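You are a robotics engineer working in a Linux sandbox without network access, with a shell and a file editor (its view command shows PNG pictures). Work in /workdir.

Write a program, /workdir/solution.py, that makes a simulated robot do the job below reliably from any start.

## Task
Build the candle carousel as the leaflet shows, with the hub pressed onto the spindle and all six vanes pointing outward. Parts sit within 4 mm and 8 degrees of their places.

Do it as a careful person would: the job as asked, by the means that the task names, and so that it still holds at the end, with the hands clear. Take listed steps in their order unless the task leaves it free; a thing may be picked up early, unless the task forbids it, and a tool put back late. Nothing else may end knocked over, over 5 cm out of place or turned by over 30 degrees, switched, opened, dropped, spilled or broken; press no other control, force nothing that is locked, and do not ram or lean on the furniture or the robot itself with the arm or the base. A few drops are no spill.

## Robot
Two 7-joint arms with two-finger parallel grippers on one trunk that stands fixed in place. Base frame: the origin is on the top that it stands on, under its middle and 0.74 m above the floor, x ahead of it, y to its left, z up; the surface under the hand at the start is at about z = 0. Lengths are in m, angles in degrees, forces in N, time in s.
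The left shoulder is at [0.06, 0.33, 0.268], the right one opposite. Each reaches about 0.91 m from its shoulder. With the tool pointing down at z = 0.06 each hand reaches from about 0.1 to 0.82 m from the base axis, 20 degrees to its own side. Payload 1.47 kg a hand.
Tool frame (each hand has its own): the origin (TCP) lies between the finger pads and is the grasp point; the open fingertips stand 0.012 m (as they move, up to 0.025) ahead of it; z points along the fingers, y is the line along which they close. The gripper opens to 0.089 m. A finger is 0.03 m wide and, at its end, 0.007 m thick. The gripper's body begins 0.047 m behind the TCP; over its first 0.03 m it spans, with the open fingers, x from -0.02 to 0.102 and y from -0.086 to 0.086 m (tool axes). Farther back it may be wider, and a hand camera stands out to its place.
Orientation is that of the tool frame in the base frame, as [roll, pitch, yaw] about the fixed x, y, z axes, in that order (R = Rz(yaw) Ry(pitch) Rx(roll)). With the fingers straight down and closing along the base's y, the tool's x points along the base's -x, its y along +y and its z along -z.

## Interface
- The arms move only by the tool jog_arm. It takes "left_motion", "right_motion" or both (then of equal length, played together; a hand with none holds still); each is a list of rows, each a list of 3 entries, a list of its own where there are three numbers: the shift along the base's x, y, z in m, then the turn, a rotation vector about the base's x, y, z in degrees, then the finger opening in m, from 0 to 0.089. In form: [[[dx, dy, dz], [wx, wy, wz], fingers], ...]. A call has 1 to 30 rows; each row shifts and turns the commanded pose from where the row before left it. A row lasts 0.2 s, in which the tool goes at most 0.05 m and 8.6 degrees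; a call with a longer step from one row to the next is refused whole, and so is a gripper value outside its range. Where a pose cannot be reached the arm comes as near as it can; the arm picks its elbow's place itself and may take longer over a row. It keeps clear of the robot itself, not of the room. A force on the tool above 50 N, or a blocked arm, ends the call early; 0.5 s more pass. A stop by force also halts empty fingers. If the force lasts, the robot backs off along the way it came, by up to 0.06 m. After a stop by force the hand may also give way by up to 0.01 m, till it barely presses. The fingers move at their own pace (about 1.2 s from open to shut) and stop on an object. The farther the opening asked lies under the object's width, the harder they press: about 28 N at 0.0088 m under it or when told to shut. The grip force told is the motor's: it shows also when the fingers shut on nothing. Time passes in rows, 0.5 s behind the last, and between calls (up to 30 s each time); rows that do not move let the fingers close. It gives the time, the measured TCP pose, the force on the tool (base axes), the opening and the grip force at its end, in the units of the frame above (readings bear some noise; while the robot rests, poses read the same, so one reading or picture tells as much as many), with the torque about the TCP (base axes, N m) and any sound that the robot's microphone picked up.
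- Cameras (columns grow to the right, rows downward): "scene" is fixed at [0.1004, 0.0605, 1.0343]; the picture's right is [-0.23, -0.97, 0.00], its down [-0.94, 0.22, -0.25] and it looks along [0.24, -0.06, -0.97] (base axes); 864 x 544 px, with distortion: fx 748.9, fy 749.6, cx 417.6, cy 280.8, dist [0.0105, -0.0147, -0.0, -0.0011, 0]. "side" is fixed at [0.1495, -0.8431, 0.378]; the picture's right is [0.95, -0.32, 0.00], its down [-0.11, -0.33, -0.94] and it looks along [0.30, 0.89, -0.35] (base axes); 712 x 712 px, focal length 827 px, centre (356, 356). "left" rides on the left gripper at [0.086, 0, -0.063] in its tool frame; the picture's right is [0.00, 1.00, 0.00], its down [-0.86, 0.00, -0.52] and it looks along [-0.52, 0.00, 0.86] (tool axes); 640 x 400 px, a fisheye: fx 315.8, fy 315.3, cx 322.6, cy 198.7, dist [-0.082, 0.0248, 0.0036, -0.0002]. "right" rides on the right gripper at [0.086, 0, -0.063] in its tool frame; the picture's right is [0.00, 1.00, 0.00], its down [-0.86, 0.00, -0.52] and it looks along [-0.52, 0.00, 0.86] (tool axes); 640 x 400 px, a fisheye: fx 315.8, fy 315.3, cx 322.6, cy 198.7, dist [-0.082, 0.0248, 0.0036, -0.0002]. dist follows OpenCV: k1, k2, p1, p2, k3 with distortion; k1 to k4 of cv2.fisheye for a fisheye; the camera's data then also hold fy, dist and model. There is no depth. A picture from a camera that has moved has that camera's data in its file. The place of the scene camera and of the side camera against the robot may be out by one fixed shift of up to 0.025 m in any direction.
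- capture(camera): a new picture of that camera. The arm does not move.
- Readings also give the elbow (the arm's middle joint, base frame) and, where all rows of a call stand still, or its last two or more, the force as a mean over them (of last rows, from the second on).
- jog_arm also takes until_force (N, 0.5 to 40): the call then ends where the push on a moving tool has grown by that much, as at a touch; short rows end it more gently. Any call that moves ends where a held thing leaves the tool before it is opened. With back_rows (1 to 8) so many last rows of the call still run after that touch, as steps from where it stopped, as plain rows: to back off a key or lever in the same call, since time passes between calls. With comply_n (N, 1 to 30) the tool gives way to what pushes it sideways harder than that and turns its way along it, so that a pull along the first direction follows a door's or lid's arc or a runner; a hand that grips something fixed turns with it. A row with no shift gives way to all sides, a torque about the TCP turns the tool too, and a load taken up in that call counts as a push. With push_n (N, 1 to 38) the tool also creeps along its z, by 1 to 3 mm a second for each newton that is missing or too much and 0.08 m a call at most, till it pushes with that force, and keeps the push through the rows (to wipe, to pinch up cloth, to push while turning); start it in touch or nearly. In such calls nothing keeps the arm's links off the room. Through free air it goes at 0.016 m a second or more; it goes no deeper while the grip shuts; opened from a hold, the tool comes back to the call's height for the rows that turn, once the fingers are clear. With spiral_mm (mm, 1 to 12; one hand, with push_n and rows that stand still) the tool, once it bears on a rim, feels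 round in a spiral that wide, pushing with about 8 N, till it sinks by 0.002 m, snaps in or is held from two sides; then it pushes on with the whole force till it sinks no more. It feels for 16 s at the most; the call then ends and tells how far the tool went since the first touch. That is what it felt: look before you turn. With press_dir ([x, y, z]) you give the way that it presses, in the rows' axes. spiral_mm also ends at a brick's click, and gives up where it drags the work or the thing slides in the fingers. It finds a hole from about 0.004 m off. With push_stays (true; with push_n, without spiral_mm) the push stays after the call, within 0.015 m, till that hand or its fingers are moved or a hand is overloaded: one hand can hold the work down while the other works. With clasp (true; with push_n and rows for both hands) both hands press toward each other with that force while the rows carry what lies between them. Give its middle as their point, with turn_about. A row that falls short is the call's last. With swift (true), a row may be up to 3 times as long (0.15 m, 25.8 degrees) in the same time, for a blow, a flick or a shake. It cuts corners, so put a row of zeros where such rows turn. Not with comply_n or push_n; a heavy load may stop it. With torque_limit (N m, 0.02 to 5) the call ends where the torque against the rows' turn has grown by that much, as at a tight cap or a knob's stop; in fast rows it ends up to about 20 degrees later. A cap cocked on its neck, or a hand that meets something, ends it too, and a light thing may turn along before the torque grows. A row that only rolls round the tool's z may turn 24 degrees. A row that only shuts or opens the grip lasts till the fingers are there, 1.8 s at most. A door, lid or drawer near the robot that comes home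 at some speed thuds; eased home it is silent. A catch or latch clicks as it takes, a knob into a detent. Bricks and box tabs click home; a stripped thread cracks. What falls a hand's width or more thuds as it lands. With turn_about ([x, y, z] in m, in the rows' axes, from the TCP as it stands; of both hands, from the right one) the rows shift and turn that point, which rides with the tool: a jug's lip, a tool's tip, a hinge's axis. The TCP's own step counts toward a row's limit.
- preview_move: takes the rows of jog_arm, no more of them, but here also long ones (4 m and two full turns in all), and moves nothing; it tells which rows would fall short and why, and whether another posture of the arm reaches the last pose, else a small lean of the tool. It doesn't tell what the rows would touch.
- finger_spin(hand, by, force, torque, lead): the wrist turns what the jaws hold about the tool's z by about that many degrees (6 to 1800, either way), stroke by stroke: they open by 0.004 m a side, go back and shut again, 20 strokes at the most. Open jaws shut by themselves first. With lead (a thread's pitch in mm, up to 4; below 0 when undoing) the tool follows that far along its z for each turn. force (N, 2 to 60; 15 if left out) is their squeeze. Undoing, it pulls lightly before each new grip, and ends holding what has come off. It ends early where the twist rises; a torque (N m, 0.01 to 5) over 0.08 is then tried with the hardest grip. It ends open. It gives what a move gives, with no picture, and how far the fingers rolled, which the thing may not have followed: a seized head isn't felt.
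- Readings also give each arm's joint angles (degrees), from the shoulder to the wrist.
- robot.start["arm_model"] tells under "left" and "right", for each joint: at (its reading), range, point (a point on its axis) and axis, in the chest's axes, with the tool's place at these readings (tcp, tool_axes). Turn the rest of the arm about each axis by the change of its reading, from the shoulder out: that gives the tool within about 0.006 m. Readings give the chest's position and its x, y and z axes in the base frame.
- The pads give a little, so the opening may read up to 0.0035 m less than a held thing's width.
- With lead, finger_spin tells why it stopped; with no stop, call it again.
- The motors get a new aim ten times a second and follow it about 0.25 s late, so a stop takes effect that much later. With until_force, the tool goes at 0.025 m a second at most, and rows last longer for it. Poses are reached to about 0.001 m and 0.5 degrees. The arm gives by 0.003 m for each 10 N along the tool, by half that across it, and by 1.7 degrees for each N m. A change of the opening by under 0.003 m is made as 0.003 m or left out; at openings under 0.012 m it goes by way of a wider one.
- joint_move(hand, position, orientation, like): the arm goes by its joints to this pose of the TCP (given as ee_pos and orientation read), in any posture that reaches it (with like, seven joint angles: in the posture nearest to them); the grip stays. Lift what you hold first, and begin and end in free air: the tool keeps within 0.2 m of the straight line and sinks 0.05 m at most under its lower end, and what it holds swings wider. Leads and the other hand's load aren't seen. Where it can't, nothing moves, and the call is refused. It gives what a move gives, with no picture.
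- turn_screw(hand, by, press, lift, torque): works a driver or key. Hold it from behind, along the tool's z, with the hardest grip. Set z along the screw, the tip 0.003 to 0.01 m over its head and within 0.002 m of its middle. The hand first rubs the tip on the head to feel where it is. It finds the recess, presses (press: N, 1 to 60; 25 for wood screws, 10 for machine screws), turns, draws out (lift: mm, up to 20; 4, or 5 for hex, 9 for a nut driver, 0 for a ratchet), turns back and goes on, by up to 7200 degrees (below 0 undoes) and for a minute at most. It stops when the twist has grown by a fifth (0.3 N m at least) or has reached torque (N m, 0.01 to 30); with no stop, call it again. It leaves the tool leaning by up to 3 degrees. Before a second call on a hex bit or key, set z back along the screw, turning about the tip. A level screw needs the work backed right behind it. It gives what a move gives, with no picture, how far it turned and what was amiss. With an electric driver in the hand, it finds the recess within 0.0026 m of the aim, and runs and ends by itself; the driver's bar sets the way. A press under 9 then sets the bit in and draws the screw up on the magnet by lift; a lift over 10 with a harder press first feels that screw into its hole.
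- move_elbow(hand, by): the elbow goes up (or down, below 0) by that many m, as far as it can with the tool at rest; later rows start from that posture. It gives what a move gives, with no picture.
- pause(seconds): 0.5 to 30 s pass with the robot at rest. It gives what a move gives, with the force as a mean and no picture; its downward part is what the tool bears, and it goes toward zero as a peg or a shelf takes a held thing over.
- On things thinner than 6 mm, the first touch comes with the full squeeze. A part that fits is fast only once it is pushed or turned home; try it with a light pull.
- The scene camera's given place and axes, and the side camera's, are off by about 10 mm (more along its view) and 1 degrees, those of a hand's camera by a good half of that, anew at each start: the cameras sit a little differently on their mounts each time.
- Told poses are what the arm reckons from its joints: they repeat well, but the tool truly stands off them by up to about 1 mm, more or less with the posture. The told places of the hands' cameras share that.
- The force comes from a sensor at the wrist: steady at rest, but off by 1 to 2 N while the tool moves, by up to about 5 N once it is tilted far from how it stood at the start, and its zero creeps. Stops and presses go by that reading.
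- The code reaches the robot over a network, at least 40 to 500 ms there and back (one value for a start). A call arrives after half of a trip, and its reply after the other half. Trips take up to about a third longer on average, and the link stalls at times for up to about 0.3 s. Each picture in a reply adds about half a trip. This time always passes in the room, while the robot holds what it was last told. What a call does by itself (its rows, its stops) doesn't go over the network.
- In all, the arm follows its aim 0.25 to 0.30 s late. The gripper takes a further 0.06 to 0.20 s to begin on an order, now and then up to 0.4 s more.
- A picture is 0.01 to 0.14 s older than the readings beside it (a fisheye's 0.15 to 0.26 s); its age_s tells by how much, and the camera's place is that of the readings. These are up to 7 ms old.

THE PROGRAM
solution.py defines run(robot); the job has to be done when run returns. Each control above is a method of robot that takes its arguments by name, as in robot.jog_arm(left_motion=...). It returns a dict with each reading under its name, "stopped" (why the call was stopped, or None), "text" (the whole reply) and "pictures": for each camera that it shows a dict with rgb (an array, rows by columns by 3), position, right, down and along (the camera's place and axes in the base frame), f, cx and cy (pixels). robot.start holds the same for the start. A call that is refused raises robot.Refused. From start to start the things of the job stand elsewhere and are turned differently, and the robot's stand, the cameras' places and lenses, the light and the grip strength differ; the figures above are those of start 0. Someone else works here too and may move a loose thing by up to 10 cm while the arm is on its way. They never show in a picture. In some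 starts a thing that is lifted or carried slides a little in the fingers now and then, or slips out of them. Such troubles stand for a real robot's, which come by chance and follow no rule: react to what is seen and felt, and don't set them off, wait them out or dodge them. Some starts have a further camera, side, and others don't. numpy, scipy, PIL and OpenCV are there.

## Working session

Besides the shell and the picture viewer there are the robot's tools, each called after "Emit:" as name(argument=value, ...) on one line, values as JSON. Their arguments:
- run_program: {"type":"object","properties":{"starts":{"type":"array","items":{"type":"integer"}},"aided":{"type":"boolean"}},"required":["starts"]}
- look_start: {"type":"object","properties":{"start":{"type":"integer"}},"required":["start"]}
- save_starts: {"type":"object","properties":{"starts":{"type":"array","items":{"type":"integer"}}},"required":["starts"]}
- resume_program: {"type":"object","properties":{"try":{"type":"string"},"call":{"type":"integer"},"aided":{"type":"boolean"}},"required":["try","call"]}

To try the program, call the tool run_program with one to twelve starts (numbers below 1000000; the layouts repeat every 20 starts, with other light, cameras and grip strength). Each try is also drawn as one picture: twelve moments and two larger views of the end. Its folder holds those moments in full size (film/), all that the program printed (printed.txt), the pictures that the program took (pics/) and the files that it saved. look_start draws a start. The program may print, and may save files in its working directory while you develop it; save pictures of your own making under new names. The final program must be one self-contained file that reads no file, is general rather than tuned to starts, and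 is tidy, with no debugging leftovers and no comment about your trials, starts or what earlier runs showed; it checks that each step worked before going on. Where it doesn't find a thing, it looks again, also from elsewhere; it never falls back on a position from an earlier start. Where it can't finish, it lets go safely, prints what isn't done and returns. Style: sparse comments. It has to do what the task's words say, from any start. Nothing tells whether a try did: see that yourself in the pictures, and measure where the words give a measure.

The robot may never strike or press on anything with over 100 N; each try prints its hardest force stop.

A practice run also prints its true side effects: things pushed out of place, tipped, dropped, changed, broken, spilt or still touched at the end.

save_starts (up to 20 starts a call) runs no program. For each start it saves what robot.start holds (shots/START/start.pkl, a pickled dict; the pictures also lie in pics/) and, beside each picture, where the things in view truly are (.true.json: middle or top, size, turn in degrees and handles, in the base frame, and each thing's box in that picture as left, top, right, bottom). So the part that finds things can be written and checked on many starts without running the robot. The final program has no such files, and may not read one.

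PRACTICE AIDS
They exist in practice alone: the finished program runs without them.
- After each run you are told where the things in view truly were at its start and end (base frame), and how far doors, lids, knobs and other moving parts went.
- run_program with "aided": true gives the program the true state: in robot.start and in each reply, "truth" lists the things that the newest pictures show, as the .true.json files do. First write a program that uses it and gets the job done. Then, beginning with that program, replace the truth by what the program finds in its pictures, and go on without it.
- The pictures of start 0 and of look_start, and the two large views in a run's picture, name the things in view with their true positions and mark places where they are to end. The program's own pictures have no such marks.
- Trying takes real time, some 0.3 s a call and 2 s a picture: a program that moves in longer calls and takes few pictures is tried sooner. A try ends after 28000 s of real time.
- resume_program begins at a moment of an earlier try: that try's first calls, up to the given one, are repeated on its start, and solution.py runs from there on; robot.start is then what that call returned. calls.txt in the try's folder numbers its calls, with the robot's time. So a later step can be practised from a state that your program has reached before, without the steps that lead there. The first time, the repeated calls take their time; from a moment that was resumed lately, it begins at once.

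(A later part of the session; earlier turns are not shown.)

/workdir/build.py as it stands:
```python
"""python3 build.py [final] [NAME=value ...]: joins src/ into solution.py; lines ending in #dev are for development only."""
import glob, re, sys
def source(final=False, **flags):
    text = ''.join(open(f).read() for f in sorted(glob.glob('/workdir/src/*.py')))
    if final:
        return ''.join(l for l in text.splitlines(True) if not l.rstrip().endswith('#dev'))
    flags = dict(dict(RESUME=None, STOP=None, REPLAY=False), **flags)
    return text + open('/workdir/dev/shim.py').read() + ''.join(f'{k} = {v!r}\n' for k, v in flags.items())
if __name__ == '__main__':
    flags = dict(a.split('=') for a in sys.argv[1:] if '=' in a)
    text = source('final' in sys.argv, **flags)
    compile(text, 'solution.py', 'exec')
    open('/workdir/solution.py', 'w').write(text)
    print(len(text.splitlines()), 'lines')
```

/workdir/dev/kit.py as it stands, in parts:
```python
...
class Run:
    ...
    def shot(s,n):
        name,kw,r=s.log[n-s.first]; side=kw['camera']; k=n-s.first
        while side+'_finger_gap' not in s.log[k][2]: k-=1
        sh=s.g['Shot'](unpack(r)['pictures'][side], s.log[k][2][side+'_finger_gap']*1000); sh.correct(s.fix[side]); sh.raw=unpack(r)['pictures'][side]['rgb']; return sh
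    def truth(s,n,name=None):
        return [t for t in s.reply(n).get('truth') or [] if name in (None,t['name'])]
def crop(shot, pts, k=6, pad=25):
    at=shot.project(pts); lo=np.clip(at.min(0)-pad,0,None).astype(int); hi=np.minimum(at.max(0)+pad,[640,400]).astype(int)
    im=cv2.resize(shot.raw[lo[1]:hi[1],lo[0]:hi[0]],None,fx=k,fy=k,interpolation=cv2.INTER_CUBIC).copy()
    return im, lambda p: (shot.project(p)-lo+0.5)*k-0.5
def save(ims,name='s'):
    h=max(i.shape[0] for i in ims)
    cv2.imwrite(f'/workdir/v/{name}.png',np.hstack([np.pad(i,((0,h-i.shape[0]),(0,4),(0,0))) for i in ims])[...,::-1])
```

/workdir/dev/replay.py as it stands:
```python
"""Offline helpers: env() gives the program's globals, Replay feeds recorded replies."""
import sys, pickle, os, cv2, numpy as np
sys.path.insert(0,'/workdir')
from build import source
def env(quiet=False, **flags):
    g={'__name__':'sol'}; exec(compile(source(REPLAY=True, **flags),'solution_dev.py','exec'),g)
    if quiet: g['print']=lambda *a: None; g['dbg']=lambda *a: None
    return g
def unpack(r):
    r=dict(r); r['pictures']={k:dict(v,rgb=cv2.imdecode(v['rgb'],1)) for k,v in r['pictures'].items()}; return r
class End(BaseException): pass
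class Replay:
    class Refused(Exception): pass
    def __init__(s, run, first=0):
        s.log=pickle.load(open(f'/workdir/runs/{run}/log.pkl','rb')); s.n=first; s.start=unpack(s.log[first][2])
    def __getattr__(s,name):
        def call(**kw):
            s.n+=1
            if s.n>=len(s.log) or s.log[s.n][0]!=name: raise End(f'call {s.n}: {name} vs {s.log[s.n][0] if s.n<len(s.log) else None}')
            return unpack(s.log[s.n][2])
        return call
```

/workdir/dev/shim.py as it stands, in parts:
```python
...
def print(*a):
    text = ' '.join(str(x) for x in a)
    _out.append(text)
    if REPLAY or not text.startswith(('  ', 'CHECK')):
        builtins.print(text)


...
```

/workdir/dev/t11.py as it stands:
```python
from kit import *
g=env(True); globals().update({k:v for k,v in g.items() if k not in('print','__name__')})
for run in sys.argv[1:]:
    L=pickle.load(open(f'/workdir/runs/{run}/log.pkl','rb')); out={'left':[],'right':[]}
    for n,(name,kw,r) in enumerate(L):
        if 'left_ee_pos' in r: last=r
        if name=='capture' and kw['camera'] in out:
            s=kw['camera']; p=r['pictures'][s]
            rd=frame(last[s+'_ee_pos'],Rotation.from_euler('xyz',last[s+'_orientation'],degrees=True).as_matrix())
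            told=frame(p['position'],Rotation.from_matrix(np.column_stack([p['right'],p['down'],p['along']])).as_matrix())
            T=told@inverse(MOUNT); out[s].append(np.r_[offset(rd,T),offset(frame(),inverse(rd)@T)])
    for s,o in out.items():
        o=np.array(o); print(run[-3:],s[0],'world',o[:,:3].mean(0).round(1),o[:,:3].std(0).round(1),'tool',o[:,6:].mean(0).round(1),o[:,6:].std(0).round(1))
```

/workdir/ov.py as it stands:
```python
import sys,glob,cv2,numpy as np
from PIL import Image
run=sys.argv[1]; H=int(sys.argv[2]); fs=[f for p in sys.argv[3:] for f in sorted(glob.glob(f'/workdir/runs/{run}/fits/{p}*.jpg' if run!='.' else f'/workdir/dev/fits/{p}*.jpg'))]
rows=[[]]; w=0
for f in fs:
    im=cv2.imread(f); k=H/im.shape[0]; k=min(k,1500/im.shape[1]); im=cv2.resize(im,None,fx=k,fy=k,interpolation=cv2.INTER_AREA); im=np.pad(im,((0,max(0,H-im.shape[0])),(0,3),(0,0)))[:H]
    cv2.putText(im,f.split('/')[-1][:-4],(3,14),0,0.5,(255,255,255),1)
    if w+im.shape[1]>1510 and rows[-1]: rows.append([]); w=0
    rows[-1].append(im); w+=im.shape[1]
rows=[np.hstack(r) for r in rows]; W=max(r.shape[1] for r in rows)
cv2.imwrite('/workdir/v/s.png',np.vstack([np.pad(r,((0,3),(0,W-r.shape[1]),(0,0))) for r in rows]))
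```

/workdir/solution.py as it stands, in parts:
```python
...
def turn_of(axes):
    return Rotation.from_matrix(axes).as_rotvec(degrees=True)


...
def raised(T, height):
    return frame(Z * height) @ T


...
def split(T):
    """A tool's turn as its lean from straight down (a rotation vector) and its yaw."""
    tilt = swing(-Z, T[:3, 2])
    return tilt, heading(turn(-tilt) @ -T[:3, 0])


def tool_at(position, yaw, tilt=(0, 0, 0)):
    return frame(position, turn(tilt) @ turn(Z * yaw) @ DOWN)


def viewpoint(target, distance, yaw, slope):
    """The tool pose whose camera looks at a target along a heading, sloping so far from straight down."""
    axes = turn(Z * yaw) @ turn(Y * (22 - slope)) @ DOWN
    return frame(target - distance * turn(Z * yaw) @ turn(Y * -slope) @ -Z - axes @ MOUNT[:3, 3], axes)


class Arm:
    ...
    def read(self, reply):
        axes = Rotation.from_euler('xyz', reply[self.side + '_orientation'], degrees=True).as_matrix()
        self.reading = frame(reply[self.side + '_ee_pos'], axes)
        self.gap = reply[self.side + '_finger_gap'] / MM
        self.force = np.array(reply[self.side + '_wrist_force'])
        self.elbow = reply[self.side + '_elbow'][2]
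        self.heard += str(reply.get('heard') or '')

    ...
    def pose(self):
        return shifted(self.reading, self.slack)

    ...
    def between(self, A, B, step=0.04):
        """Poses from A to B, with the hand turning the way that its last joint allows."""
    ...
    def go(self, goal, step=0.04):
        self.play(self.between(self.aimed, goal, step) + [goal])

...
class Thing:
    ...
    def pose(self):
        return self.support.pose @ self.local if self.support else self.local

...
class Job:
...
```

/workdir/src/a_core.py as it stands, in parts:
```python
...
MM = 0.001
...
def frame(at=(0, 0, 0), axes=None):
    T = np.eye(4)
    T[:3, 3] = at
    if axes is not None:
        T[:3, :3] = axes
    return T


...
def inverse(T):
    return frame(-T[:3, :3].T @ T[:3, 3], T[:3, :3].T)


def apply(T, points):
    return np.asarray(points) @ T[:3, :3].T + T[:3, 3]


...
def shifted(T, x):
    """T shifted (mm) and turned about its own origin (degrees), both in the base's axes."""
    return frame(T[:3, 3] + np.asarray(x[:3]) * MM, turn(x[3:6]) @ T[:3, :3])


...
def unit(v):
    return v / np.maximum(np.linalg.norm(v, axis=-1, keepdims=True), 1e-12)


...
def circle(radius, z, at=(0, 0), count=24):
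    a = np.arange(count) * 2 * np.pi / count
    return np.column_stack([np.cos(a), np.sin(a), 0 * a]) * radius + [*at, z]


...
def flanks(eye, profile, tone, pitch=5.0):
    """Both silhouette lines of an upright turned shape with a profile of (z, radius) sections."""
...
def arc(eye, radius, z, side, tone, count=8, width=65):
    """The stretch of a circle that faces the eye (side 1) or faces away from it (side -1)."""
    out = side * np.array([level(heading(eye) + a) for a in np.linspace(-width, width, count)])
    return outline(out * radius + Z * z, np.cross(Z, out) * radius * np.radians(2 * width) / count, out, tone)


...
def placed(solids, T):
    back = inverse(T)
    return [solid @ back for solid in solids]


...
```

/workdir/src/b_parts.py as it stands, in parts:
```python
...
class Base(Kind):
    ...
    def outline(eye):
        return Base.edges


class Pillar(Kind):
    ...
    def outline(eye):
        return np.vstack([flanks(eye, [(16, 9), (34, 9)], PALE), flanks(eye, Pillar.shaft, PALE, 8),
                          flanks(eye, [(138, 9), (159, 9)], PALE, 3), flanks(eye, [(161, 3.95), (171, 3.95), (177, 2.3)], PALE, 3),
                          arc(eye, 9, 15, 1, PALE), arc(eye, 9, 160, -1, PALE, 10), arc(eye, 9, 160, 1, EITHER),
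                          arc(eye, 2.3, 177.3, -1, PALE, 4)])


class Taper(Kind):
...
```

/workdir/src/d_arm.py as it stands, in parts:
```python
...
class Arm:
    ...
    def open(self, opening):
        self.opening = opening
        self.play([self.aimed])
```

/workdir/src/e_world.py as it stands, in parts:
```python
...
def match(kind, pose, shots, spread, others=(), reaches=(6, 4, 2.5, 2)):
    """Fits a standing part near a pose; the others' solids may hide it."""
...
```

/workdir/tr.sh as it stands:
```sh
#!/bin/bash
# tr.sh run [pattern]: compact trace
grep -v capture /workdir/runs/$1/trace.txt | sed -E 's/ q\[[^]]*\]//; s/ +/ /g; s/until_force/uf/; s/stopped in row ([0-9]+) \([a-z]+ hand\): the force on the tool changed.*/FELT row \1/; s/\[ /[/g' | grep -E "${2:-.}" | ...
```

```bash
cd /workdir && cat > dev/exp2.py <<'E'
def _run(robot):
    import builtins
    P = builtins.print
    job = Job(robot); left, right = job.arms
    for arm in job.arms:
        arm.go(raised(arm.pose, 0.36 - arm.pose[2, 3]))
    left.go(left.home)
    for x, y, yaw, slope in ((0.3, 0.0, 260, 15), (0.33, 0.3, 100, 25), (0.35, 0.25, 35, 22), (0.32, 0, 200, 22)):
        right.go(viewpoint(np.array([x, -y, 0]), 0.42, -yaw, slope), 0.045)
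    right.go(right.home)
    def preview(arm, keys):
        poses = [keys[0]]
        for A, B in zip(keys, keys[1:]): poses += arm.between(A, B)[::-3][::-1]
        rows = [[(B[:3, 3] - A[:3, 3]).tolist(), turn_of(B[:3, :3] @ A[:3, :3].T).tolist(), 0.04] for A, B in zip(poses, poses[1:])]
        t = time.time(); r = robot.robot.preview_move(**{arm.side + '_motion': rows}); P(len(rows), round(time.time() - t, 1), list(r.keys()), r['stopped'], r['text'][:700])
    pick = tool_at([0.218, 0.23, 0.026], 26.5 - 180); place = tool_at([0.317, 0.025, 0.19], 93 - 180)
    keys = lambda: [right.aimed, raised(pick, 0.26), pick, raised(pick, 0.26), raised(place, 0.08), place]
    def q(r): P(np.round(r['right_joint angles']), r['right_elbow'], r['right_ee_pos'], r['time'], [l for l in r['text'].split('\n') if not l.startswith(('left_', 'right_', 'time', 'chest'))])
    q(robot.pause(seconds=0.5))
    preview(right, keys())
    r = robot.move_elbow(hand='right', by=0.3); q(r); right.read(r)
    preview(right, keys())
    for T in keys()[1:2] + [raised(pick, 0.12)]:
        right.go(T); q(robot.pause(seconds=0.5))
    right.go(raised(pick, 0.33)); right.go(right.home); q(robot.pause(seconds=0.5))
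    T = right.reading
    r = robot.joint_move(hand='right', position=T[:3, 3].tolist(), orientation=Rotation.from_matrix(T[:3, :3]).as_euler('xyz', degrees=True).tolist(), like=[-24, 0, 0, 110, 0, 80, 0]); q(r)
    preview(right, [right.aimed, tool_at([0.3, 0.6, 0.3], -150)])
E
python3 build.py && cat dev/exp2.py >> solution.py
```

```text
1342 lines
```

Emit:
run_program(starts=[103], aided=true)

```text
start 103: the program ran to its end; ended at 60 s after 22 calls; force stops 0; side effects: none; picture: runs/014_start103/film.png
truly, at the start (base frame, m): carousel base middle [0.319, -0.007, 0.02], turned -87.0 degrees; pillar middle [0.44, 0.385, 0.094], turned -90.0 degrees; pillar middle [0.44, 0.335, 0.094], turned -90.0 degrees; beeswax taper middle [0.44, 0.28, 0.044], turned -90.0 degrees; beeswax taper middle [0.44, 0.238, 0.044], turned -90.0 degrees; beeswax taper middle [0.44, 0.196, 0.044], turned -90.0 degrees; beeswax taper middle [0.44, 0.154, 0.044], turned -90.0 degrees; tree spindle middle [0.295, 0.35, 0.114], turned -90.0 degrees; top bridge middle [0.189, 0.216, 0.006], turned 26.0 degrees; vane middle [0.273, -0.206, 0.026], turned -90.0 degrees; vane middle [0.335, -0.206, 0.026], turned -90.0 degrees; vane middle [0.397, -0.206, 0.026], turned -90.0 degrees; vane middle [0.273, -0.348, 0.026], turned -90.0 degrees; vane middle [0.335, -0.348, 0.026], turned -90.0 degrees; vane middle [0.397, -0.348, 0.026], turned -90.0 degrees; vane hub middle [0.156, 0.032, 0.021], turned -74.0 degrees
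truly, at the end (base frame, m): carousel base middle [0.319, -0.007, 0.02], turned -87.0 degrees; pillar middle [0.44, 0.385, 0.094], turned -90.0 degrees; pillar middle [0.44, 0.335, 0.094], turned -90.0 degrees; beeswax taper middle [0.44, 0.28, 0.044], turned -90.0 degrees; beeswax taper middle [0.44, 0.238, 0.044], turned -90.0 degrees; beeswax taper middle [0.44, 0.196, 0.044], turned -90.0 degrees; beeswax taper middle [0.44, 0.154, 0.044], turned -90.0 degrees; tree spindle middle [0.295, 0.35, 0.114], turned -90.0 degrees; top bridge middle [0.189, 0.216, 0.006], turned 26.0 degrees; vane middle [0.273, -0.206, 0.026], turned -90.0 degrees; vane middle [0.335, -0.206, 0.026], turned -90.0 degrees; vane middle [0.397, -0.206, 0.026], turned -90.0 degrees; vane middle [0.273, -0.348, 0.026], turned -90.0 degrees; vane middle [0.335, -0.348, 0.026], turned -90.0 degrees; vane middle [0.397, -0.348, 0.026], turned -90.0 degrees; vane hub middle [0.156, 0.032, 0.021], turned -74.0 degrees
[ 62. -54. -50. 114. -40. 103. -34.] [-0.0051, -0.5401, 0.469] [0.3887, -0.4807, 0.3598] 35.4 []
17 0.7 ['stopped', 'text', 'every row is in reach', 'truth', 'pictures'] None every row is in reach
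[  6. -25. -23. 117. -10.  86. -65.] [-0.0171, -0.3589, 0.554] [0.389, -0.4804, 0.3601] 38.0 ['right hand out of reach, approached as far as the arm can: row 1']
17 0.3 ['stopped', 'text', 'every row is in reach', 'truth', 'pictures'] None every row is in reach
[ 39.  28.  48.  79. -21.  82.  61.] [0.1669, -0.1929, 0.5102] [0.2179, 0.2298, 0.2854] 45.0 []
[ 37.  34.  46.  95. -27.  63.  65.] [0.192, -0.1821, 0.4901] [0.218, 0.2302, 0.1464] 48.5 []
[  4. -24. -22. 117.  -9.  86. -66.] [-0.0132, -0.355, 0.5562] [0.3908, -0.4807, 0.3603] 57.5 []
[ 30. -31. -40. 116. -19.  89. -55.] [-0.0241, -0.4171, 0.54] [0.3909, -0.4811, 0.3604] 59.3 []
10 0.9 ['stopped', 'text', 'right hand would fall short', 'truth', 'pictures'] None right hand would fall short: row 8, 9, 10 (row 8: the arm is stretched; short by 0.104 m and 1.0 degrees; no clear posture reaches the last pose from here)
calls 19 pics 0 wall 37 cpu 0
```

```bash
cd /workdir && python3 dev/t11.py 013_start101 013_start102 013_start106 013_start110; W=210 ./tr.sh 013_start106 | tail -14; W=210 ./tr.sh 013_start110 | grep -B2 -A8 "inserted taper" | tail -22
```

```text
101 l world [0.3 0.3 0.3] [0.2 0.2 0.1] tool [-0.2  0.1 -0.2 -0.  -0.  -0.1] [0.3 0.3 0.1 0.1 0.  0. ]
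101 r world [ 0.6  1.4 -1.9] [1.9 2.  0.7] tool [ 2.9  0.4  2.1 -0.   0.  -0.1] [0.4 0.5 0.2 0.1 0.1 0. ]
102 l world [ 0.3 -0.4  0.3] [0.2 0.2 0.2] tool [ 0.  -0.2 -0.3  0.   0.   0. ] [0.4 0.4 0.2 0.1 0.1 0.1]
102 r world [-0.1 -1.1 -0.3] [0.2 0.2 0.3] tool [-0.4 -0.1  0.2 -0.  -0.   0. ] [0.8 0.7 0.3 0.1 0.1 0.1]
106 l world [-0.3 -0.3  0.2] [0.2 0.2 0.2] tool [-0.1  0.2 -0.2 -0.   0.  -0.1] [0.3 0.3 0.2 0.  0.  0. ]
106 r world [-0.8 -0.1 -0.2] [0.1 0.1 0.2] tool [-0.3 -0.2  0.1 -0.  -0.  -0.1] [0.5 0.5 0.2 0.  0.  0. ]
110 l world [-0.2 -0.1  0.1] [0.2 0.3 0.2] tool [ 0.  -0.1 -0.1  0.   0.   0.1] [0.3 0.3 0.2 0.1 0.1 0. ]
110 r world [-0.6  0.2 -0.1] [0.2 0.3 0.2] tool [-0.3 -0.3  0.1 -0.  -0.   0.1] [0.4 0.4 0.2 0.1 0.1 0.1]
 self.mount(self.due())
 ~~~~~~~~~~^^^^^^^^^^^^
 File "solution.py", line 1097, in mount
 self.bring(arm, seat, turned)
 ~~~~~~~~~~^^^^^^^^^^^^^^^^^^^
 File "solution.py", line 1064, in bring
 self.travel(arm, raised(goal(), hover), down=False)
 ~~~~~~~~~~~^^^^^^^^^^^^^^^^^^^^^^^^^^^^^^^^^^^^^^^^
 File "solution.py", line 874, in travel
 keys = [arm.aimed] + self.route(arm, goal) + [goal] * down
 ~~~~~~~~~~^^^^^^^^^^^
 File "solution.py", line 871, in route
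 raise Trouble('no free way')
<run_path>.Trouble: no free way
 base: score 0.71 n 111 x [0.07 0.15 0.05 0.03 0.03 0.05] [307.88 -25.38 0.05] yaw 86.1 lean [0.03 0.03] TRUE[-0.1 -0.4 0. ] yaw -94.0 tilt 0
 #159 t316 jog l 2r p[248.3 -79.3 100. ] o[-179.8 5.5 175.8] F[0.1 -0.7 -0.2] gap 13.1/5 e0.55 
 #160 t317 jog l 2r p[242.3 -78.6 101.9] o[179.8 4.9 176.3] F[0.2 -0.1 -0.1] gap 13.1/5 e0.55 
 #161 t318 jog l 2r p[242.1 -78.6 98.2] o[179.8 5.4 176.3] F[0.2 -0.3 0.2] gap 13.1/5 e0.55 
 #162 t320 jog l 15r {'uf': 4} p[242.4 -79.1 97.3] o[179.8 5.4 176.3] F[0.3 -0.1 0.6] gap 13.1/6 e0.55 FELT row 3
 inserted taper -2.4 0 [-2.47 -0.25 18.86 0.28 -0.14 0.15] [0.3 -0.1 0.6] TRUE[-0.4 -0.4 0.9] yaw -156.0 tilt 11
 held taper: score 0.57 n 20 x [-0.27 0.01 -0.86 -0.11 0.11 0.01] TRUE[-0.2 -0.1 1. ] yaw -156.0 tilt 11
 slid taper: score 0.66 n 23 x [-0.25 0.02 -0.78 -0.17 4.57 0.03] TRUE[-1.6 -0. 0.9] yaw -156.0 tilt 11
 base: score 0.71 n 110 x [0.12 -0.2 -0.21 0.05 0.01 -0.07] [307.99 -25.58 -0.21] yaw 86.0 lean [0.05 0.01] TRUE[-0. -0.6 -0.2] yaw -94.0 tilt 0
 #164 t322 jog l 2r p[242.3 -79. 99.3] o[179.8 5.4 176.3] F[-0.1 -0.5 -0.1] gap 13.1/5 e0.55 
 #165 t323 jog l 2r p[244.7 -78.8 101.4] o[-179.6 5. 176.3] F[-0.1 -0.4 -0.3] gap 13.1/6 e0.55 
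 #166 t324 jog l 2r p[244.6 -79. 98.1] o[-179.6 5. 176.3] F[0.1 -0.4 -0.2] gap 13.1/6 e0.55 
 #167 t326 jog l 15r {'uf': 4} p[245.5 -79.3 96.7] o[-179.7 5. 176.3] F[0. -0.3 0.1] gap 13.1/6 e0.55 FELT row 4
 inserted taper 0 0 [0.73 -0.03 18.64 -0.16 0.24 0.15] [0. -0.3 0.1] TRUE[-0.2 0.5 1.4] yaw -156.0 tilt 13
 held taper: score 0.66 n 23 x [-0.12 -0.02 -1.06 -0.05 0.2 0.01] TRUE[-0.6 0.3 1.4] yaw -156.0 tilt 13
 slid taper: score 0.63 n 22 x [0.5 -0.02 -1.43 -0.05 2. 0.01] TRUE[-1.8 0.4 1.7] yaw -156.0 tilt 13
 base: score 0.73 n 113 x [-0.04 -0.04 -0.16 0. 0.01 -0.02] [307.95 -25.62 -0.16] yaw 86.0 lean [0. 0.01] TRUE[-0. -0.6 -0.2] yaw -94.0 tilt 0
 #169 t327 jog l 2r p[244.4 -79.1 99.3] o[-179.6 5. 176.3] F[-0.1 -0.2 0.1] gap 13.1/5 e0.55 
<run_path>.Trouble: the taper did not go in
Traceback (most recent call last):
 File "solution.py", line 1329, in run
 _run(Logged(robot))
```

```bash
cd /workdir && for r in 102 106 110; do W=175 ./tr.sh 013_start$r "inserted taper" | head -5; done;  W=190 ./tr.sh 013_start110 | grep -A14 "plan taper" | head -15 | tail -9;  W=190 ./tr.sh 013_start110 | grep -B1 -A5 "inserted taper" | head -8; grep "plan vane" runs/013_start106/trace.txt; python3 ov.py 013_start110 300 13[0-9]_; ls runs/013_start110/fits | grep -E "^13" | tr '\n' ' '
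```

```text
 inserted taper 0 0 [0.57 -0.39 0.61 0. -0.1 0.12] [0.3 0.3 0.2] TRUE[-1.1 -0.8 -0.3] yaw -35.0 tilt 0
 inserted taper 0 0 [-0.13 -0.47 0.52 0. 0.32 -0.16] [0.3 0. -0.1] TRUE[0.1 0.1 1. ] yaw -156.0 tilt 1
 inserted taper 0 0 [0.75 -0.54 -0.71 -0.18 -0.14 -0.13] [-0.1 0.2 0.5] TRUE[0.9 0. -0.3] yaw -21.0 tilt 2
 inserted taper 0 0 [0.9 -0.23 -0.13 0.15 0.13 -0. ] [0.2 0.2 0.3] TRUE[1.6 -0.3 0.3] yaw -141.0 tilt 0
 inserted taper 0 0 [0.02 -0.27 -0.21 0.18 -0.05 0.3 ] [0.3 0.5 0.4] TRUE[-1.7 0.1 0.6] yaw -159.0 tilt 3
 inserted taper 0 0 [0.15 -0.41 16.39 0.14 -0. -0.19] [-0.4 0.3 0.1] TRUE[-3.5 0.9 -0.9] yaw -160.0 tilt 0
 inserted taper 0 0 [0.02 -0.31 16.51 0.02 -0.08 0.26] [-0.3 0.2 -0.6] TRUE[-3.2 0.3 -0.2] yaw -159.0 tilt 1
 inserted taper 1.2 0 [-0.85 0.58 -0.94 0.19 0.11 0.28] [0.1 0.3 0.3] TRUE[-3.2 1. -0.3] yaw -160.0 tilt 4
 inserted taper 0 0 [-0.07 -0.38 0.35 -0.01 0.2 -0.34] [-0.1 -0.1 -0.7] TRUE[-1.2 0.9 0. ] yaw -175.0 tilt 1
 inserted taper 0 0 [0.1 -0.21 1.7 -0.04 -0.12 -0.15] [-0.1 -0.3 0.3] TRUE[-1.7 0.3 1.4] yaw -154.0 tilt 3
 inserted taper 0 0 [-1.61 -0.45 2.43 -0.82 -11.6 -0.11] [-0.1 -0.1 -0.1] TRUE[0. 0.1 2.6] yaw -154.0 tilt 3
 inserted taper 1.2 0 [2.4 -0.59 19.77 -0.18 -0.06 0. ] [-0.2 -0.4 0.7] TRUE[0.6 0.4 2.7] yaw -154.0 tilt 14
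 inserted taper -1.2 0 [-1.62 0.27 19.57 0.45 -0.12 0.15] [0. -0.3 0. ] TRUE[0.2 0.1 1.5] yaw -154.0 tilt 15
 inserted taper 0 1 [1.05 0.74 19.82 -0.34 -0.13 0.01] [-0.3 -0.3 0.5] TRUE[1.3 0.3 1.5] yaw -154.0 tilt 15
 taper: score 0.42 n 18 x [-1.93 -2.63 0.03 -0.01 -0.02 0. ] [438.16 151.4 4.03] yaw 0.0 lean [-0.01 -0.02] TRUE[-1.9 -2.6 0. ] yaw -90.0 tilt 0
 #121 t263 jog l 2r p[438.3 151.2 63.8] o[179.9 10.2 -120.1] F[-0.1 -0.3 0.2] gap 32.9/0 e0.55 
 #122 t265 jog l 1r p[438.4 151.1 63.8] o[179.9 10.2 -120.1] F[-0.1 -0.3 0.4] gap 13.7/5 e0.55 
 #123 t267 jog l 4r p[438.1 151.2 94.2] o[179.9 10.2 -120.1] F[0.1 -0.4 0.2] gap 13.7/6 e0.56 
 #124 t271 jog l 17r p[246.3 -80.4 304.5] o[-179.9 10. 175.9] F[0.1 -0.3 0. ] gap 13.7/5 e0.56 
 held taper: score 0.72 n 28 x [-1.46 0.12 -0.69 -0.07 -0.54 0.02] TRUE[-1.5 -0.4 0.9] yaw -154.0 tilt 0
 slid taper: score 0.63 n 27 x [-2.93 0.12 -0.1 -0.11 0.53 0.03] TRUE[-0.3 -0.4 0.6] yaw -154.0 tilt 0
 base: score 0.87 n 186 x [0.27 0.36 -0.26 0.01 -0. 0.03] [307.92 -25.49 -0.26] yaw 86.1 lean [0.01 -0. ] TRUE[-0.1 -0.5 -0.3] yaw -94.0 tilt 0
 #126 t275 jog l 12r p[245.4 -79.5 116.4] o[-180. 9.4 176.1] F[-0.1 -0.3 0.1] gap 13.7/6 e0.56 
 #130 t282 jog l 15r {'uf': 4} p[245.2 -79.2 81.9] o[180. 9.4 176. ] F[-0.1 -0.3 0.3] gap 13.7/5 e0.55 FELT row 14
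 inserted taper 0 0 [0.1 -0.21 1.7 -0.04 -0.12 -0.15] [-0.1 -0.3 0.3] TRUE[-1.7 0.3 1.4] yaw -154.0 tilt 3
 held taper: score 0.26 n 10 x [-0.34 0.02 -0.58 0.15 -0.02 -0.04] TRUE[-3.4 0.5 1.3] yaw -154.0 tilt 3
 slid taper: score 0.69 n 27 x [0.01 0.06 -2.11 -0.12 -12.16 0.01] TRUE[0.1 0.4 3.1] yaw -154.0 tilt 3
 base: score 0.75 n 115 x [-0.14 0.34 -0.2 0.01 0.04 0.08] [307.9 -25.33 -0.2 ] yaw 86.1 lean [0.01 0.04] TRUE[-0.1 -0.3 -0.2] yaw -94.0 tilt 0
 #132 t284 jog l 4r {'uf': 6.0} p[245.1 -79.5 81.4] o[180. 9.4 176. ] F[-0.1 -0.1 -0.1] gap 13.7/6 e0.55 FELT row 4
 inserted taper 0 0 [-1.61 -0.45 2.43 -0.82 -11.6 -0.11] [-0.1 -0.1 -0.1] TRUE[0. 0.1 2.6] yaw -154.0 tilt 3
 held taper: score 0.67 n 26 x [-0.12 -0.08 -0.27 -0.09 -0.04 -0.01] TRUE[0.1 0.3 2.8] yaw -154.0 tilt 3
    plan vane right cost 0.83 [ 334.71 -186.98   53.54] yaw 90.2 lean [22.7  -1.12] [274.8  -30.88 254.28] yaw 19.2 lean [  6.41 -18.6 ]
    plan vane left cost 1.97 [ 272.56 -186.75   53.48] yaw 90.2 lean [22.43 -1.2 ] [325.96  28.93 253.51] yaw -100.7 lean [-19.9    4.07]
131_base.jpg 131_held_taper.jpg 131_slid_taper.jpg 133_base.jpg 133_held_taper.jpg 133_slid_taper.jpg 138_base.jpg 138_held_taper.jpg 138_slid_taper.jpg 
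```

```bash
cd /workdir && ls runs/013_start110/fits | grep -E "taper" | tr '\n' ' '; python3 ov.py 013_start110 330 117_taper 120_taper 125_held 127_held 131_held 131_slid
```

```text
117_taper.jpg 120_taper.jpg 125_held_taper.jpg 125_slid_taper.jpg 127_held_taper.jpg 127_slid_taper.jpg 131_held_taper.jpg 131_slid_taper.jpg 133_held_taper.jpg 133_slid_taper.jpg 138_held_taper.jpg 138_slid_taper.jpg 143_held_taper.jpg 143_slid_taper.jpg 148_held_taper.jpg 148_slid_taper.jpg 153_held_taper.jpg 153_slid_taper.jpg 158_held_taper.jpg 158_slid_taper.jpg 163_held_taper.jpg 163_slid_taper.jpg 168_held_taper.jpg 168_slid_taper.jpg 
```

View /workdir/v/s.png

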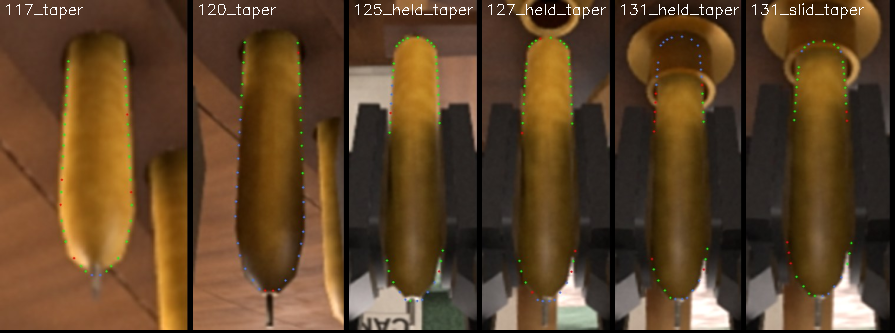

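```bash
cd /workdir && cat > dev/t12.py <<'E'
from kit import *
import re
g=env(True); globals().update({k:v for k,v in g.items() if k not in('print','__name__')})
cases=[]
for run in ['013_start102','013_start106','013_start110','013_start101']:
    R=Run(g,run); ns=sorted(int(f.split('/')[-1][:3]) for f in glob.glob(f'/workdir/runs/{run}/fits/*[0-9]_taper.jpg'))
    for n in ns:
        sh=R.shot(n)
        if sh.tool[0,3]>0.42 and sh.tool[1,3]>0.1:
            t=min(R.truth(n,'beeswax taper'),key=lambda t:np.linalg.norm(t['centre'][:2]-sh.tool[:2,3]))
            cases.append((run[-3:],n,sh,frame([*t['centre'][:2],0.004])))
for tone in [(0.2,0.6,0),(0,0.5,0.4),(0,0.6,0.25),(0,0.3,0.6)]:
    g['WAX']=tone; out=[]
    for run,n,sh,T in cases:
        f=match(Taper,shifted(T,[1,-1,0,0,0,0]),[sh],Taper.spread,placed(Taper.rack,T))
        out.append(f"{'|' if sh.tool[2,3]>0.09 else ''}{f.score:.2f}({(f.pose-T)[0,3]*1e3:.1f},{(f.pose-T)[1,3]*1e3:.1f})")
    print(tone,' '.join(out))
E
cd dev && python3 t12.py
```

```text
(0.2, 0.6, 0) |0.77(-0.5,-1.2) 0.73(-0.7,-1.4) |0.84(1.5,1.1) 0.48(-0.6,-1.9) |0.88(0.8,1.7) 0.37(-0.0,-1.5) |0.95(-0.4,1.4) 0.58(0.5,-0.7) |0.84(1.3,0.4) 0.65(0.2,-0.4) |0.86(-0.1,0.8) 0.40(-1.2,-0.5) |0.67(-0.9,-0.1) 0.44(-2.3,-2.6) |0.81(-0.6,-1.9) 0.88(0.0,0.2) |0.73(-0.5,0.9) 0.40(-2.3,-3.4) |0.82(-1.0,0.7) 0.42(-1.7,-2.1) |0.80(0.5,1.1) 0.42(-1.2,-1.2) |0.91(-1.5,-0.2) 0.88(0.7,-0.4) |0.91(0.1,0.0) 0.42(-1.8,-2.6) |0.86(1.0,0.9) 0.41(-1.7,-3.1) |0.86(0.7,0.8) 0.43(-1.5,-3.0) |0.88(0.4,-0.7) 0.60(-0.3,2.1) |0.93(-0.2,-0.6) 0.93(1.6,0.4)
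(0, 0.5, 0.4) |0.98(-0.5,-2.0) 0.95(0.5,-3.4) |0.95(0.7,-0.3) 0.89(-0.5,-1.8) |0.95(0.5,0.0) 0.74(-0.0,-1.4) |0.95(0.5,-0.4) 0.79(0.7,-0.9) |0.95(0.7,-0.1) 0.95(-1.0,-1.6) |0.93(-0.7,0.2) 0.88(-2.2,-1.9) |0.91(-1.3,-0.6) 0.93(-1.7,-1.8) |0.98(-0.5,-0.8) 0.88(0.8,1.4) |0.91(-0.9,-0.1) 0.86(-1.9,-2.4) |0.95(-1.6,-0.9) 0.88(-1.5,-1.9) |0.91(-0.4,-0.0) 0.86(-1.6,-2.2) |1.00(-0.8,-0.1) 0.93(1.4,-0.5) |0.93(-0.5,-0.5) 0.88(-1.6,-2.1) |0.93(0.1,-0.3) 0.91(-1.2,-2.2) |0.93(0.1,-0.1) 0.91(-0.9,-2.0) |0.93(0.2,0.7) 0.72(-0.6,2.8) |0.86(3.2,0.5) 0.93(2.8,0.7)
(0, 0.6, 0.25) |0.86(-0.5,-1.7) 0.98(0.1,-3.0) |0.82(-0.7,-2.8) 0.89(-0.3,-1.6) |0.79(0.8,1.1) 0.74(0.0,-1.3) |0.91(-0.3,1.0) 0.81(0.5,-0.8) |0.84(-0.5,-1.6) 0.88(-0.8,-1.5) |0.88(-0.6,0.5) 0.84(-2.2,-1.7) |0.84(-1.2,-0.5) 0.88(-1.6,-1.7) |0.84(-0.5,-1.8) 0.86(0.6,1.0) |0.70(-0.4,0.4) 0.84(-1.9,-2.2) |0.84(-1.1,0.1) 0.88(-1.4,-1.6) |0.75(0.7,1.1) 0.86(-1.4,-1.8) |0.95(-1.3,-0.1) 0.86(1.3,-0.5) |0.95(-0.3,-0.4) 0.86(-1.5,-2.0) |0.91(0.5,0.1) 0.91(-1.1,-2.1) |0.93(0.4,0.3) 0.91(-0.8,-1.8) |0.93(-0.0,-1.1) 0.72(-0.5,2.7) |0.91(1.8,-0.0) 0.93(2.5,0.6)
(0, 0.3, 0.6) |0.95(-0.5,-2.1) 0.91(0.6,-3.7) |0.93(0.7,-0.3) 0.89(-0.5,-1.9) |0.95(0.5,-0.1) 0.74(-0.0,-1.6) |0.95(0.4,-0.4) 0.81(0.8,-1.1) |0.93(0.7,-0.1) 0.93(-1.1,-1.8) |0.91(-0.7,0.2) 0.47(0.5,1.1) |0.91(-1.3,-0.6) 0.93(-1.8,-2.0) |0.79(0.8,1.2) 0.86(0.9,1.7) |0.91(-0.9,-0.2) 0.84(-2.0,-2.6) |0.91(-1.8,-1.2) 0.84(-1.4,-1.9) |0.93(-0.5,0.0) 0.84(-1.7,-2.4) |0.84(1.0,-0.3) 0.93(1.7,-0.6) |0.91(-0.6,-0.6) 0.86(-1.7,-2.2) |0.93(0.1,-0.4) 0.91(-1.3,-2.3) |0.93(0.1,-0.2) 0.89(-1.0,-2.1) |0.95(0.2,0.7) 0.77(-0.6,2.8) |0.93(1.2,-0.1) 0.93(3.0,0.7)
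```

```bash
cd /workdir && cat > dev/t13.py <<'E'
exec(open('t12.py').read().split('for tone')[0])
ims=[]
for k in (0,1,16,17,24,25,23):
    run,n,sh,T=cases[k]; V=sh.view@T; rows=Taper.outline(inverse(V)[:3,3]); P=apply(V,rows[:,:3])
    im,f=crop(sh,P,k=5 if sh.tool[2,3]<0.09 else 7,pad=22); im=np.clip(im*1.3,0,255).astype(np.uint8)
    for p in f(P): cv2.circle(im,tuple(np.round(p).astype(int)),1,(0,255,255),-1)
    for z in (80,85,90): cv2.circle(im,tuple(np.round(f(apply(V,[0,0,z*MM]))).astype(int)),2,(255,0,0),-1)
    ims.append(im); print(run,n,inverse(V)[:3,3]*1e3)
save(ims)
E
cd dev && python3 t13.py
```

```text
102 116 [ 44.08 -86.45 164.67]
102 119 [ 42.94 -86.82 110.74]
106 175 [-31.53 -78.51 157.14]
106 178 [-29.35 -78.35 102.33]
110 117 [-50.35 -83.85 163.22]
110 120 [-49.55 -82.35 108.03]
106 216 [ 82.45  -7.82 101.58]
```

View /workdir/v/s.png

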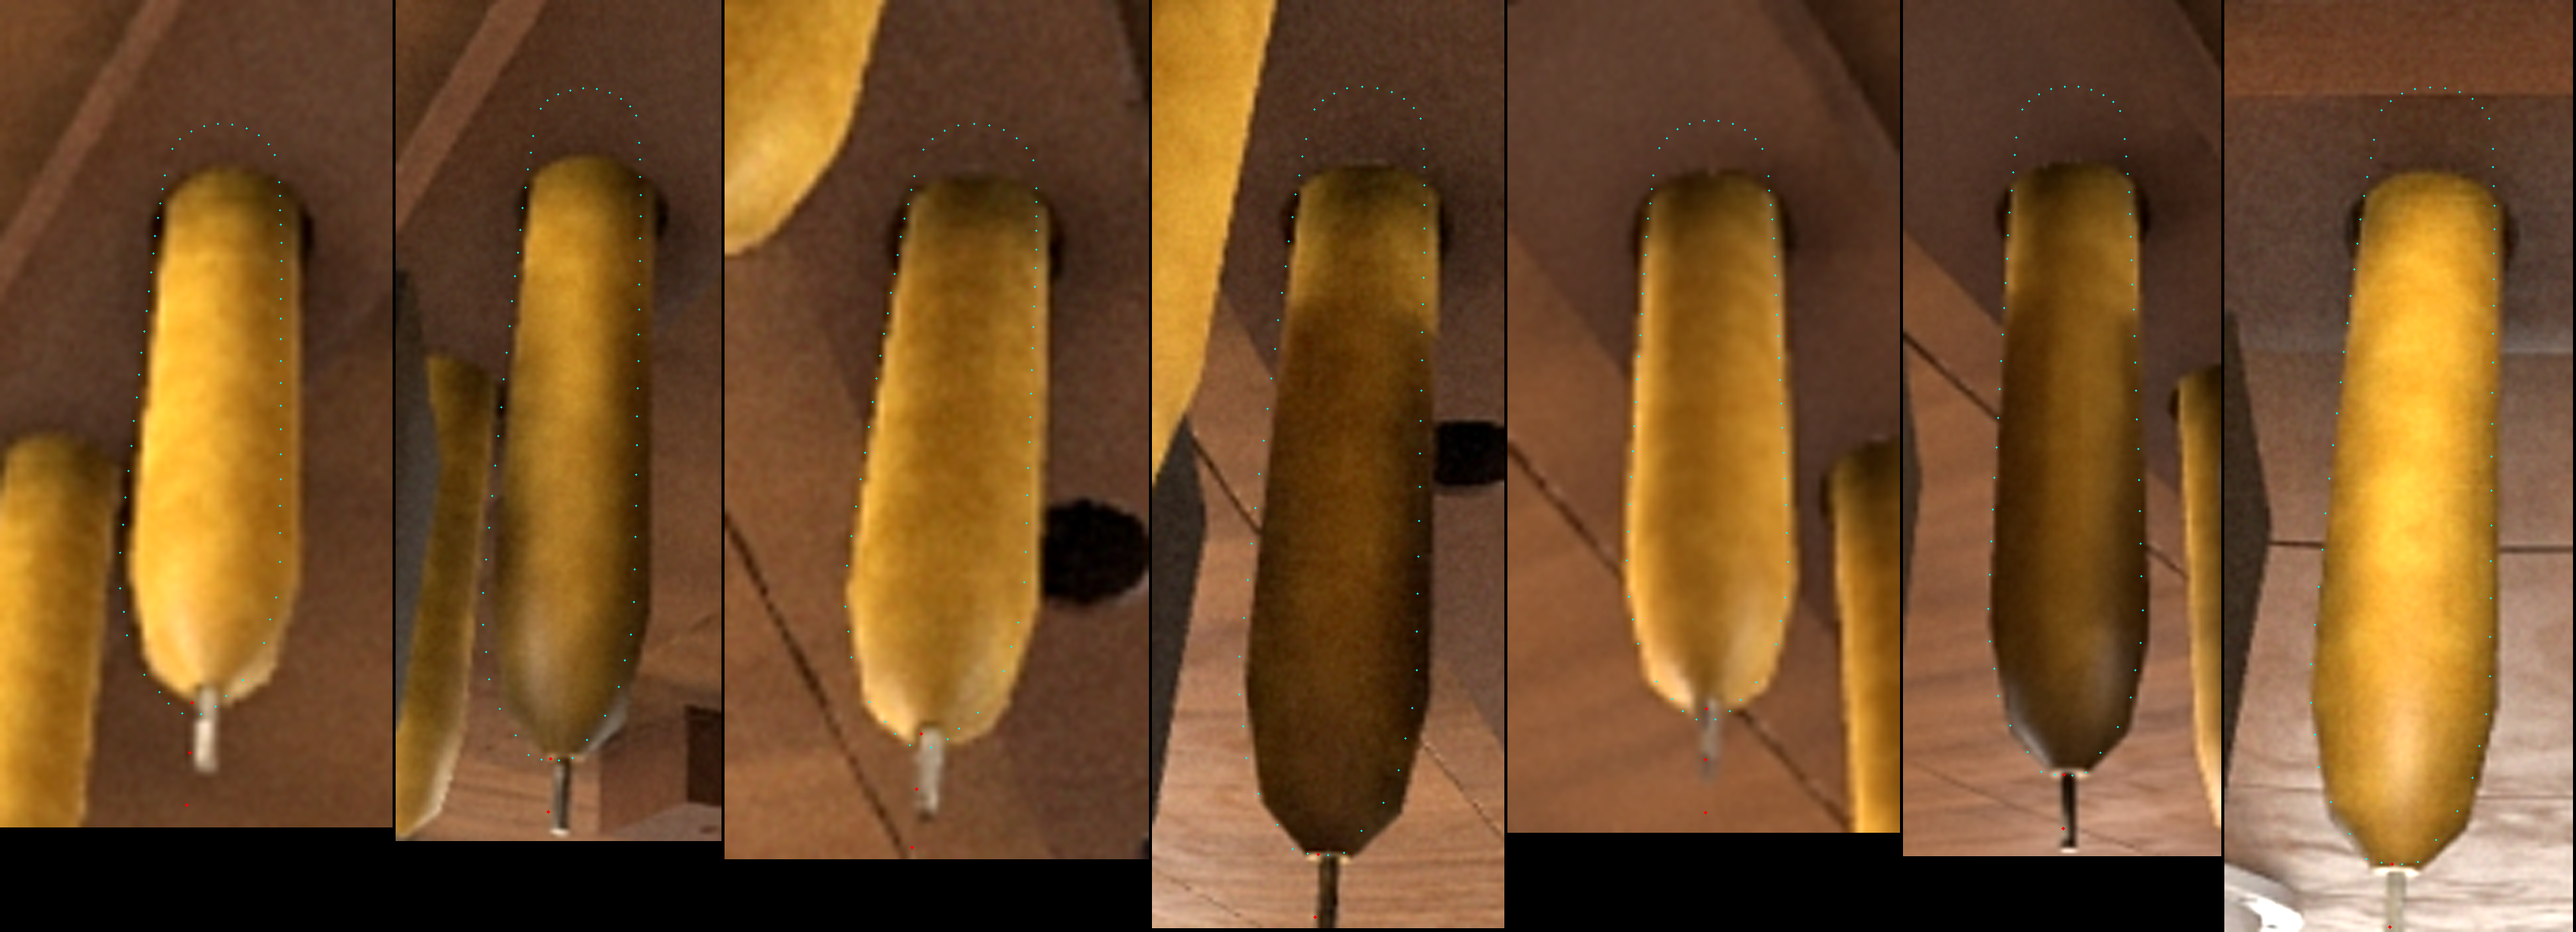

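```bash
cd /workdir && cat > dev/t14.py <<'E'
exec(open('t12.py').read().split('for tone')[0])
for tone in [(0,0.5,0.4),(0,0.6,0.25)]:
  for r,r2 in ((6.7,5.3),(6.85,5.5),(7.0,5.6)):
    Taper.outline=staticmethod(lambda eye: np.vstack([flanks(eye, [(2, r-.2), (14, r), (66, r), (75, r2), (79.5, 2.4)], tone, 3.5), arc(eye, 6.4, 0.9, 1, tone, 10), arc(eye, 2, 79.9, -1, tone, 4)]))
    for sp in (4,0.6):
        out=[[],[]]
        for run,n,sh,T in cases[:-2]:
            f=match(Taper,T,[sh],(sp,sp,.4,.3,.3,0),placed(Taper.rack,T)); d=unit((T[:3,3]-sh.pose[:3,3])*[1,1,0])
            out[int(sh.tool[2,3]<0.09)].append([f.score,(f.pose-T)[:3,3]@d*1e3])
        print(tone,r,sp,*[f'score {np.min(o,0)[0]:.2f} {np.mean(o,0)[0]:.2f} depth {np.mean(o,0)[1]:.2f}+-{np.std(o,0)[1]:.2f} |' for o in out])
E
cd dev && python3 t14.py
```

```text
(0, 0.5, 0.4) 6.7 4 score 0.93 0.98 depth -0.74+-0.68 | score 0.74 0.91 depth -2.52+-0.64 |
(0, 0.5, 0.4) 6.7 0.6 score 0.91 0.97 depth -0.35+-0.34 | score 0.74 0.89 depth -0.84+-0.22 |
(0, 0.5, 0.4) 6.85 4 score 0.95 0.98 depth -0.42+-0.68 | score 0.80 0.92 depth -1.08+-0.60 |
(0, 0.5, 0.4) 6.85 0.6 score 0.95 0.98 depth -0.22+-0.36 | score 0.80 0.92 depth -0.37+-0.20 |
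(0, 0.5, 0.4) 7.0 4 score 0.95 0.98 depth -0.07+-0.69 | score 0.80 0.92 depth 0.34+-0.58 |
(0, 0.5, 0.4) 7.0 0.6 score 0.95 0.98 depth -0.03+-0.37 | score 0.80 0.92 depth 0.13+-0.20 |
(0, 0.6, 0.25) 6.7 4 score 0.80 0.90 depth -0.28+-0.65 | score 0.74 0.90 depth -2.30+-0.61 |
(0, 0.6, 0.25) 6.7 0.6 score 0.79 0.88 depth -0.11+-0.31 | score 0.74 0.87 depth -0.77+-0.21 |
(0, 0.6, 0.25) 6.85 4 score 0.82 0.94 depth -0.06+-0.73 | score 0.80 0.91 depth -0.87+-0.57 |
(0, 0.6, 0.25) 6.85 0.6 score 0.82 0.93 depth -0.03+-0.34 | score 0.80 0.91 depth -0.30+-0.19 |
(0, 0.6, 0.25) 7.0 4 score 0.80 0.95 depth 0.15+-0.67 | score 0.80 0.91 depth 0.56+-0.56 |
(0, 0.6, 0.25) 7.0 0.6 score 0.86 0.95 depth 0.07+-0.34 | score 0.80 0.90 depth 0.20+-0.20 |
```

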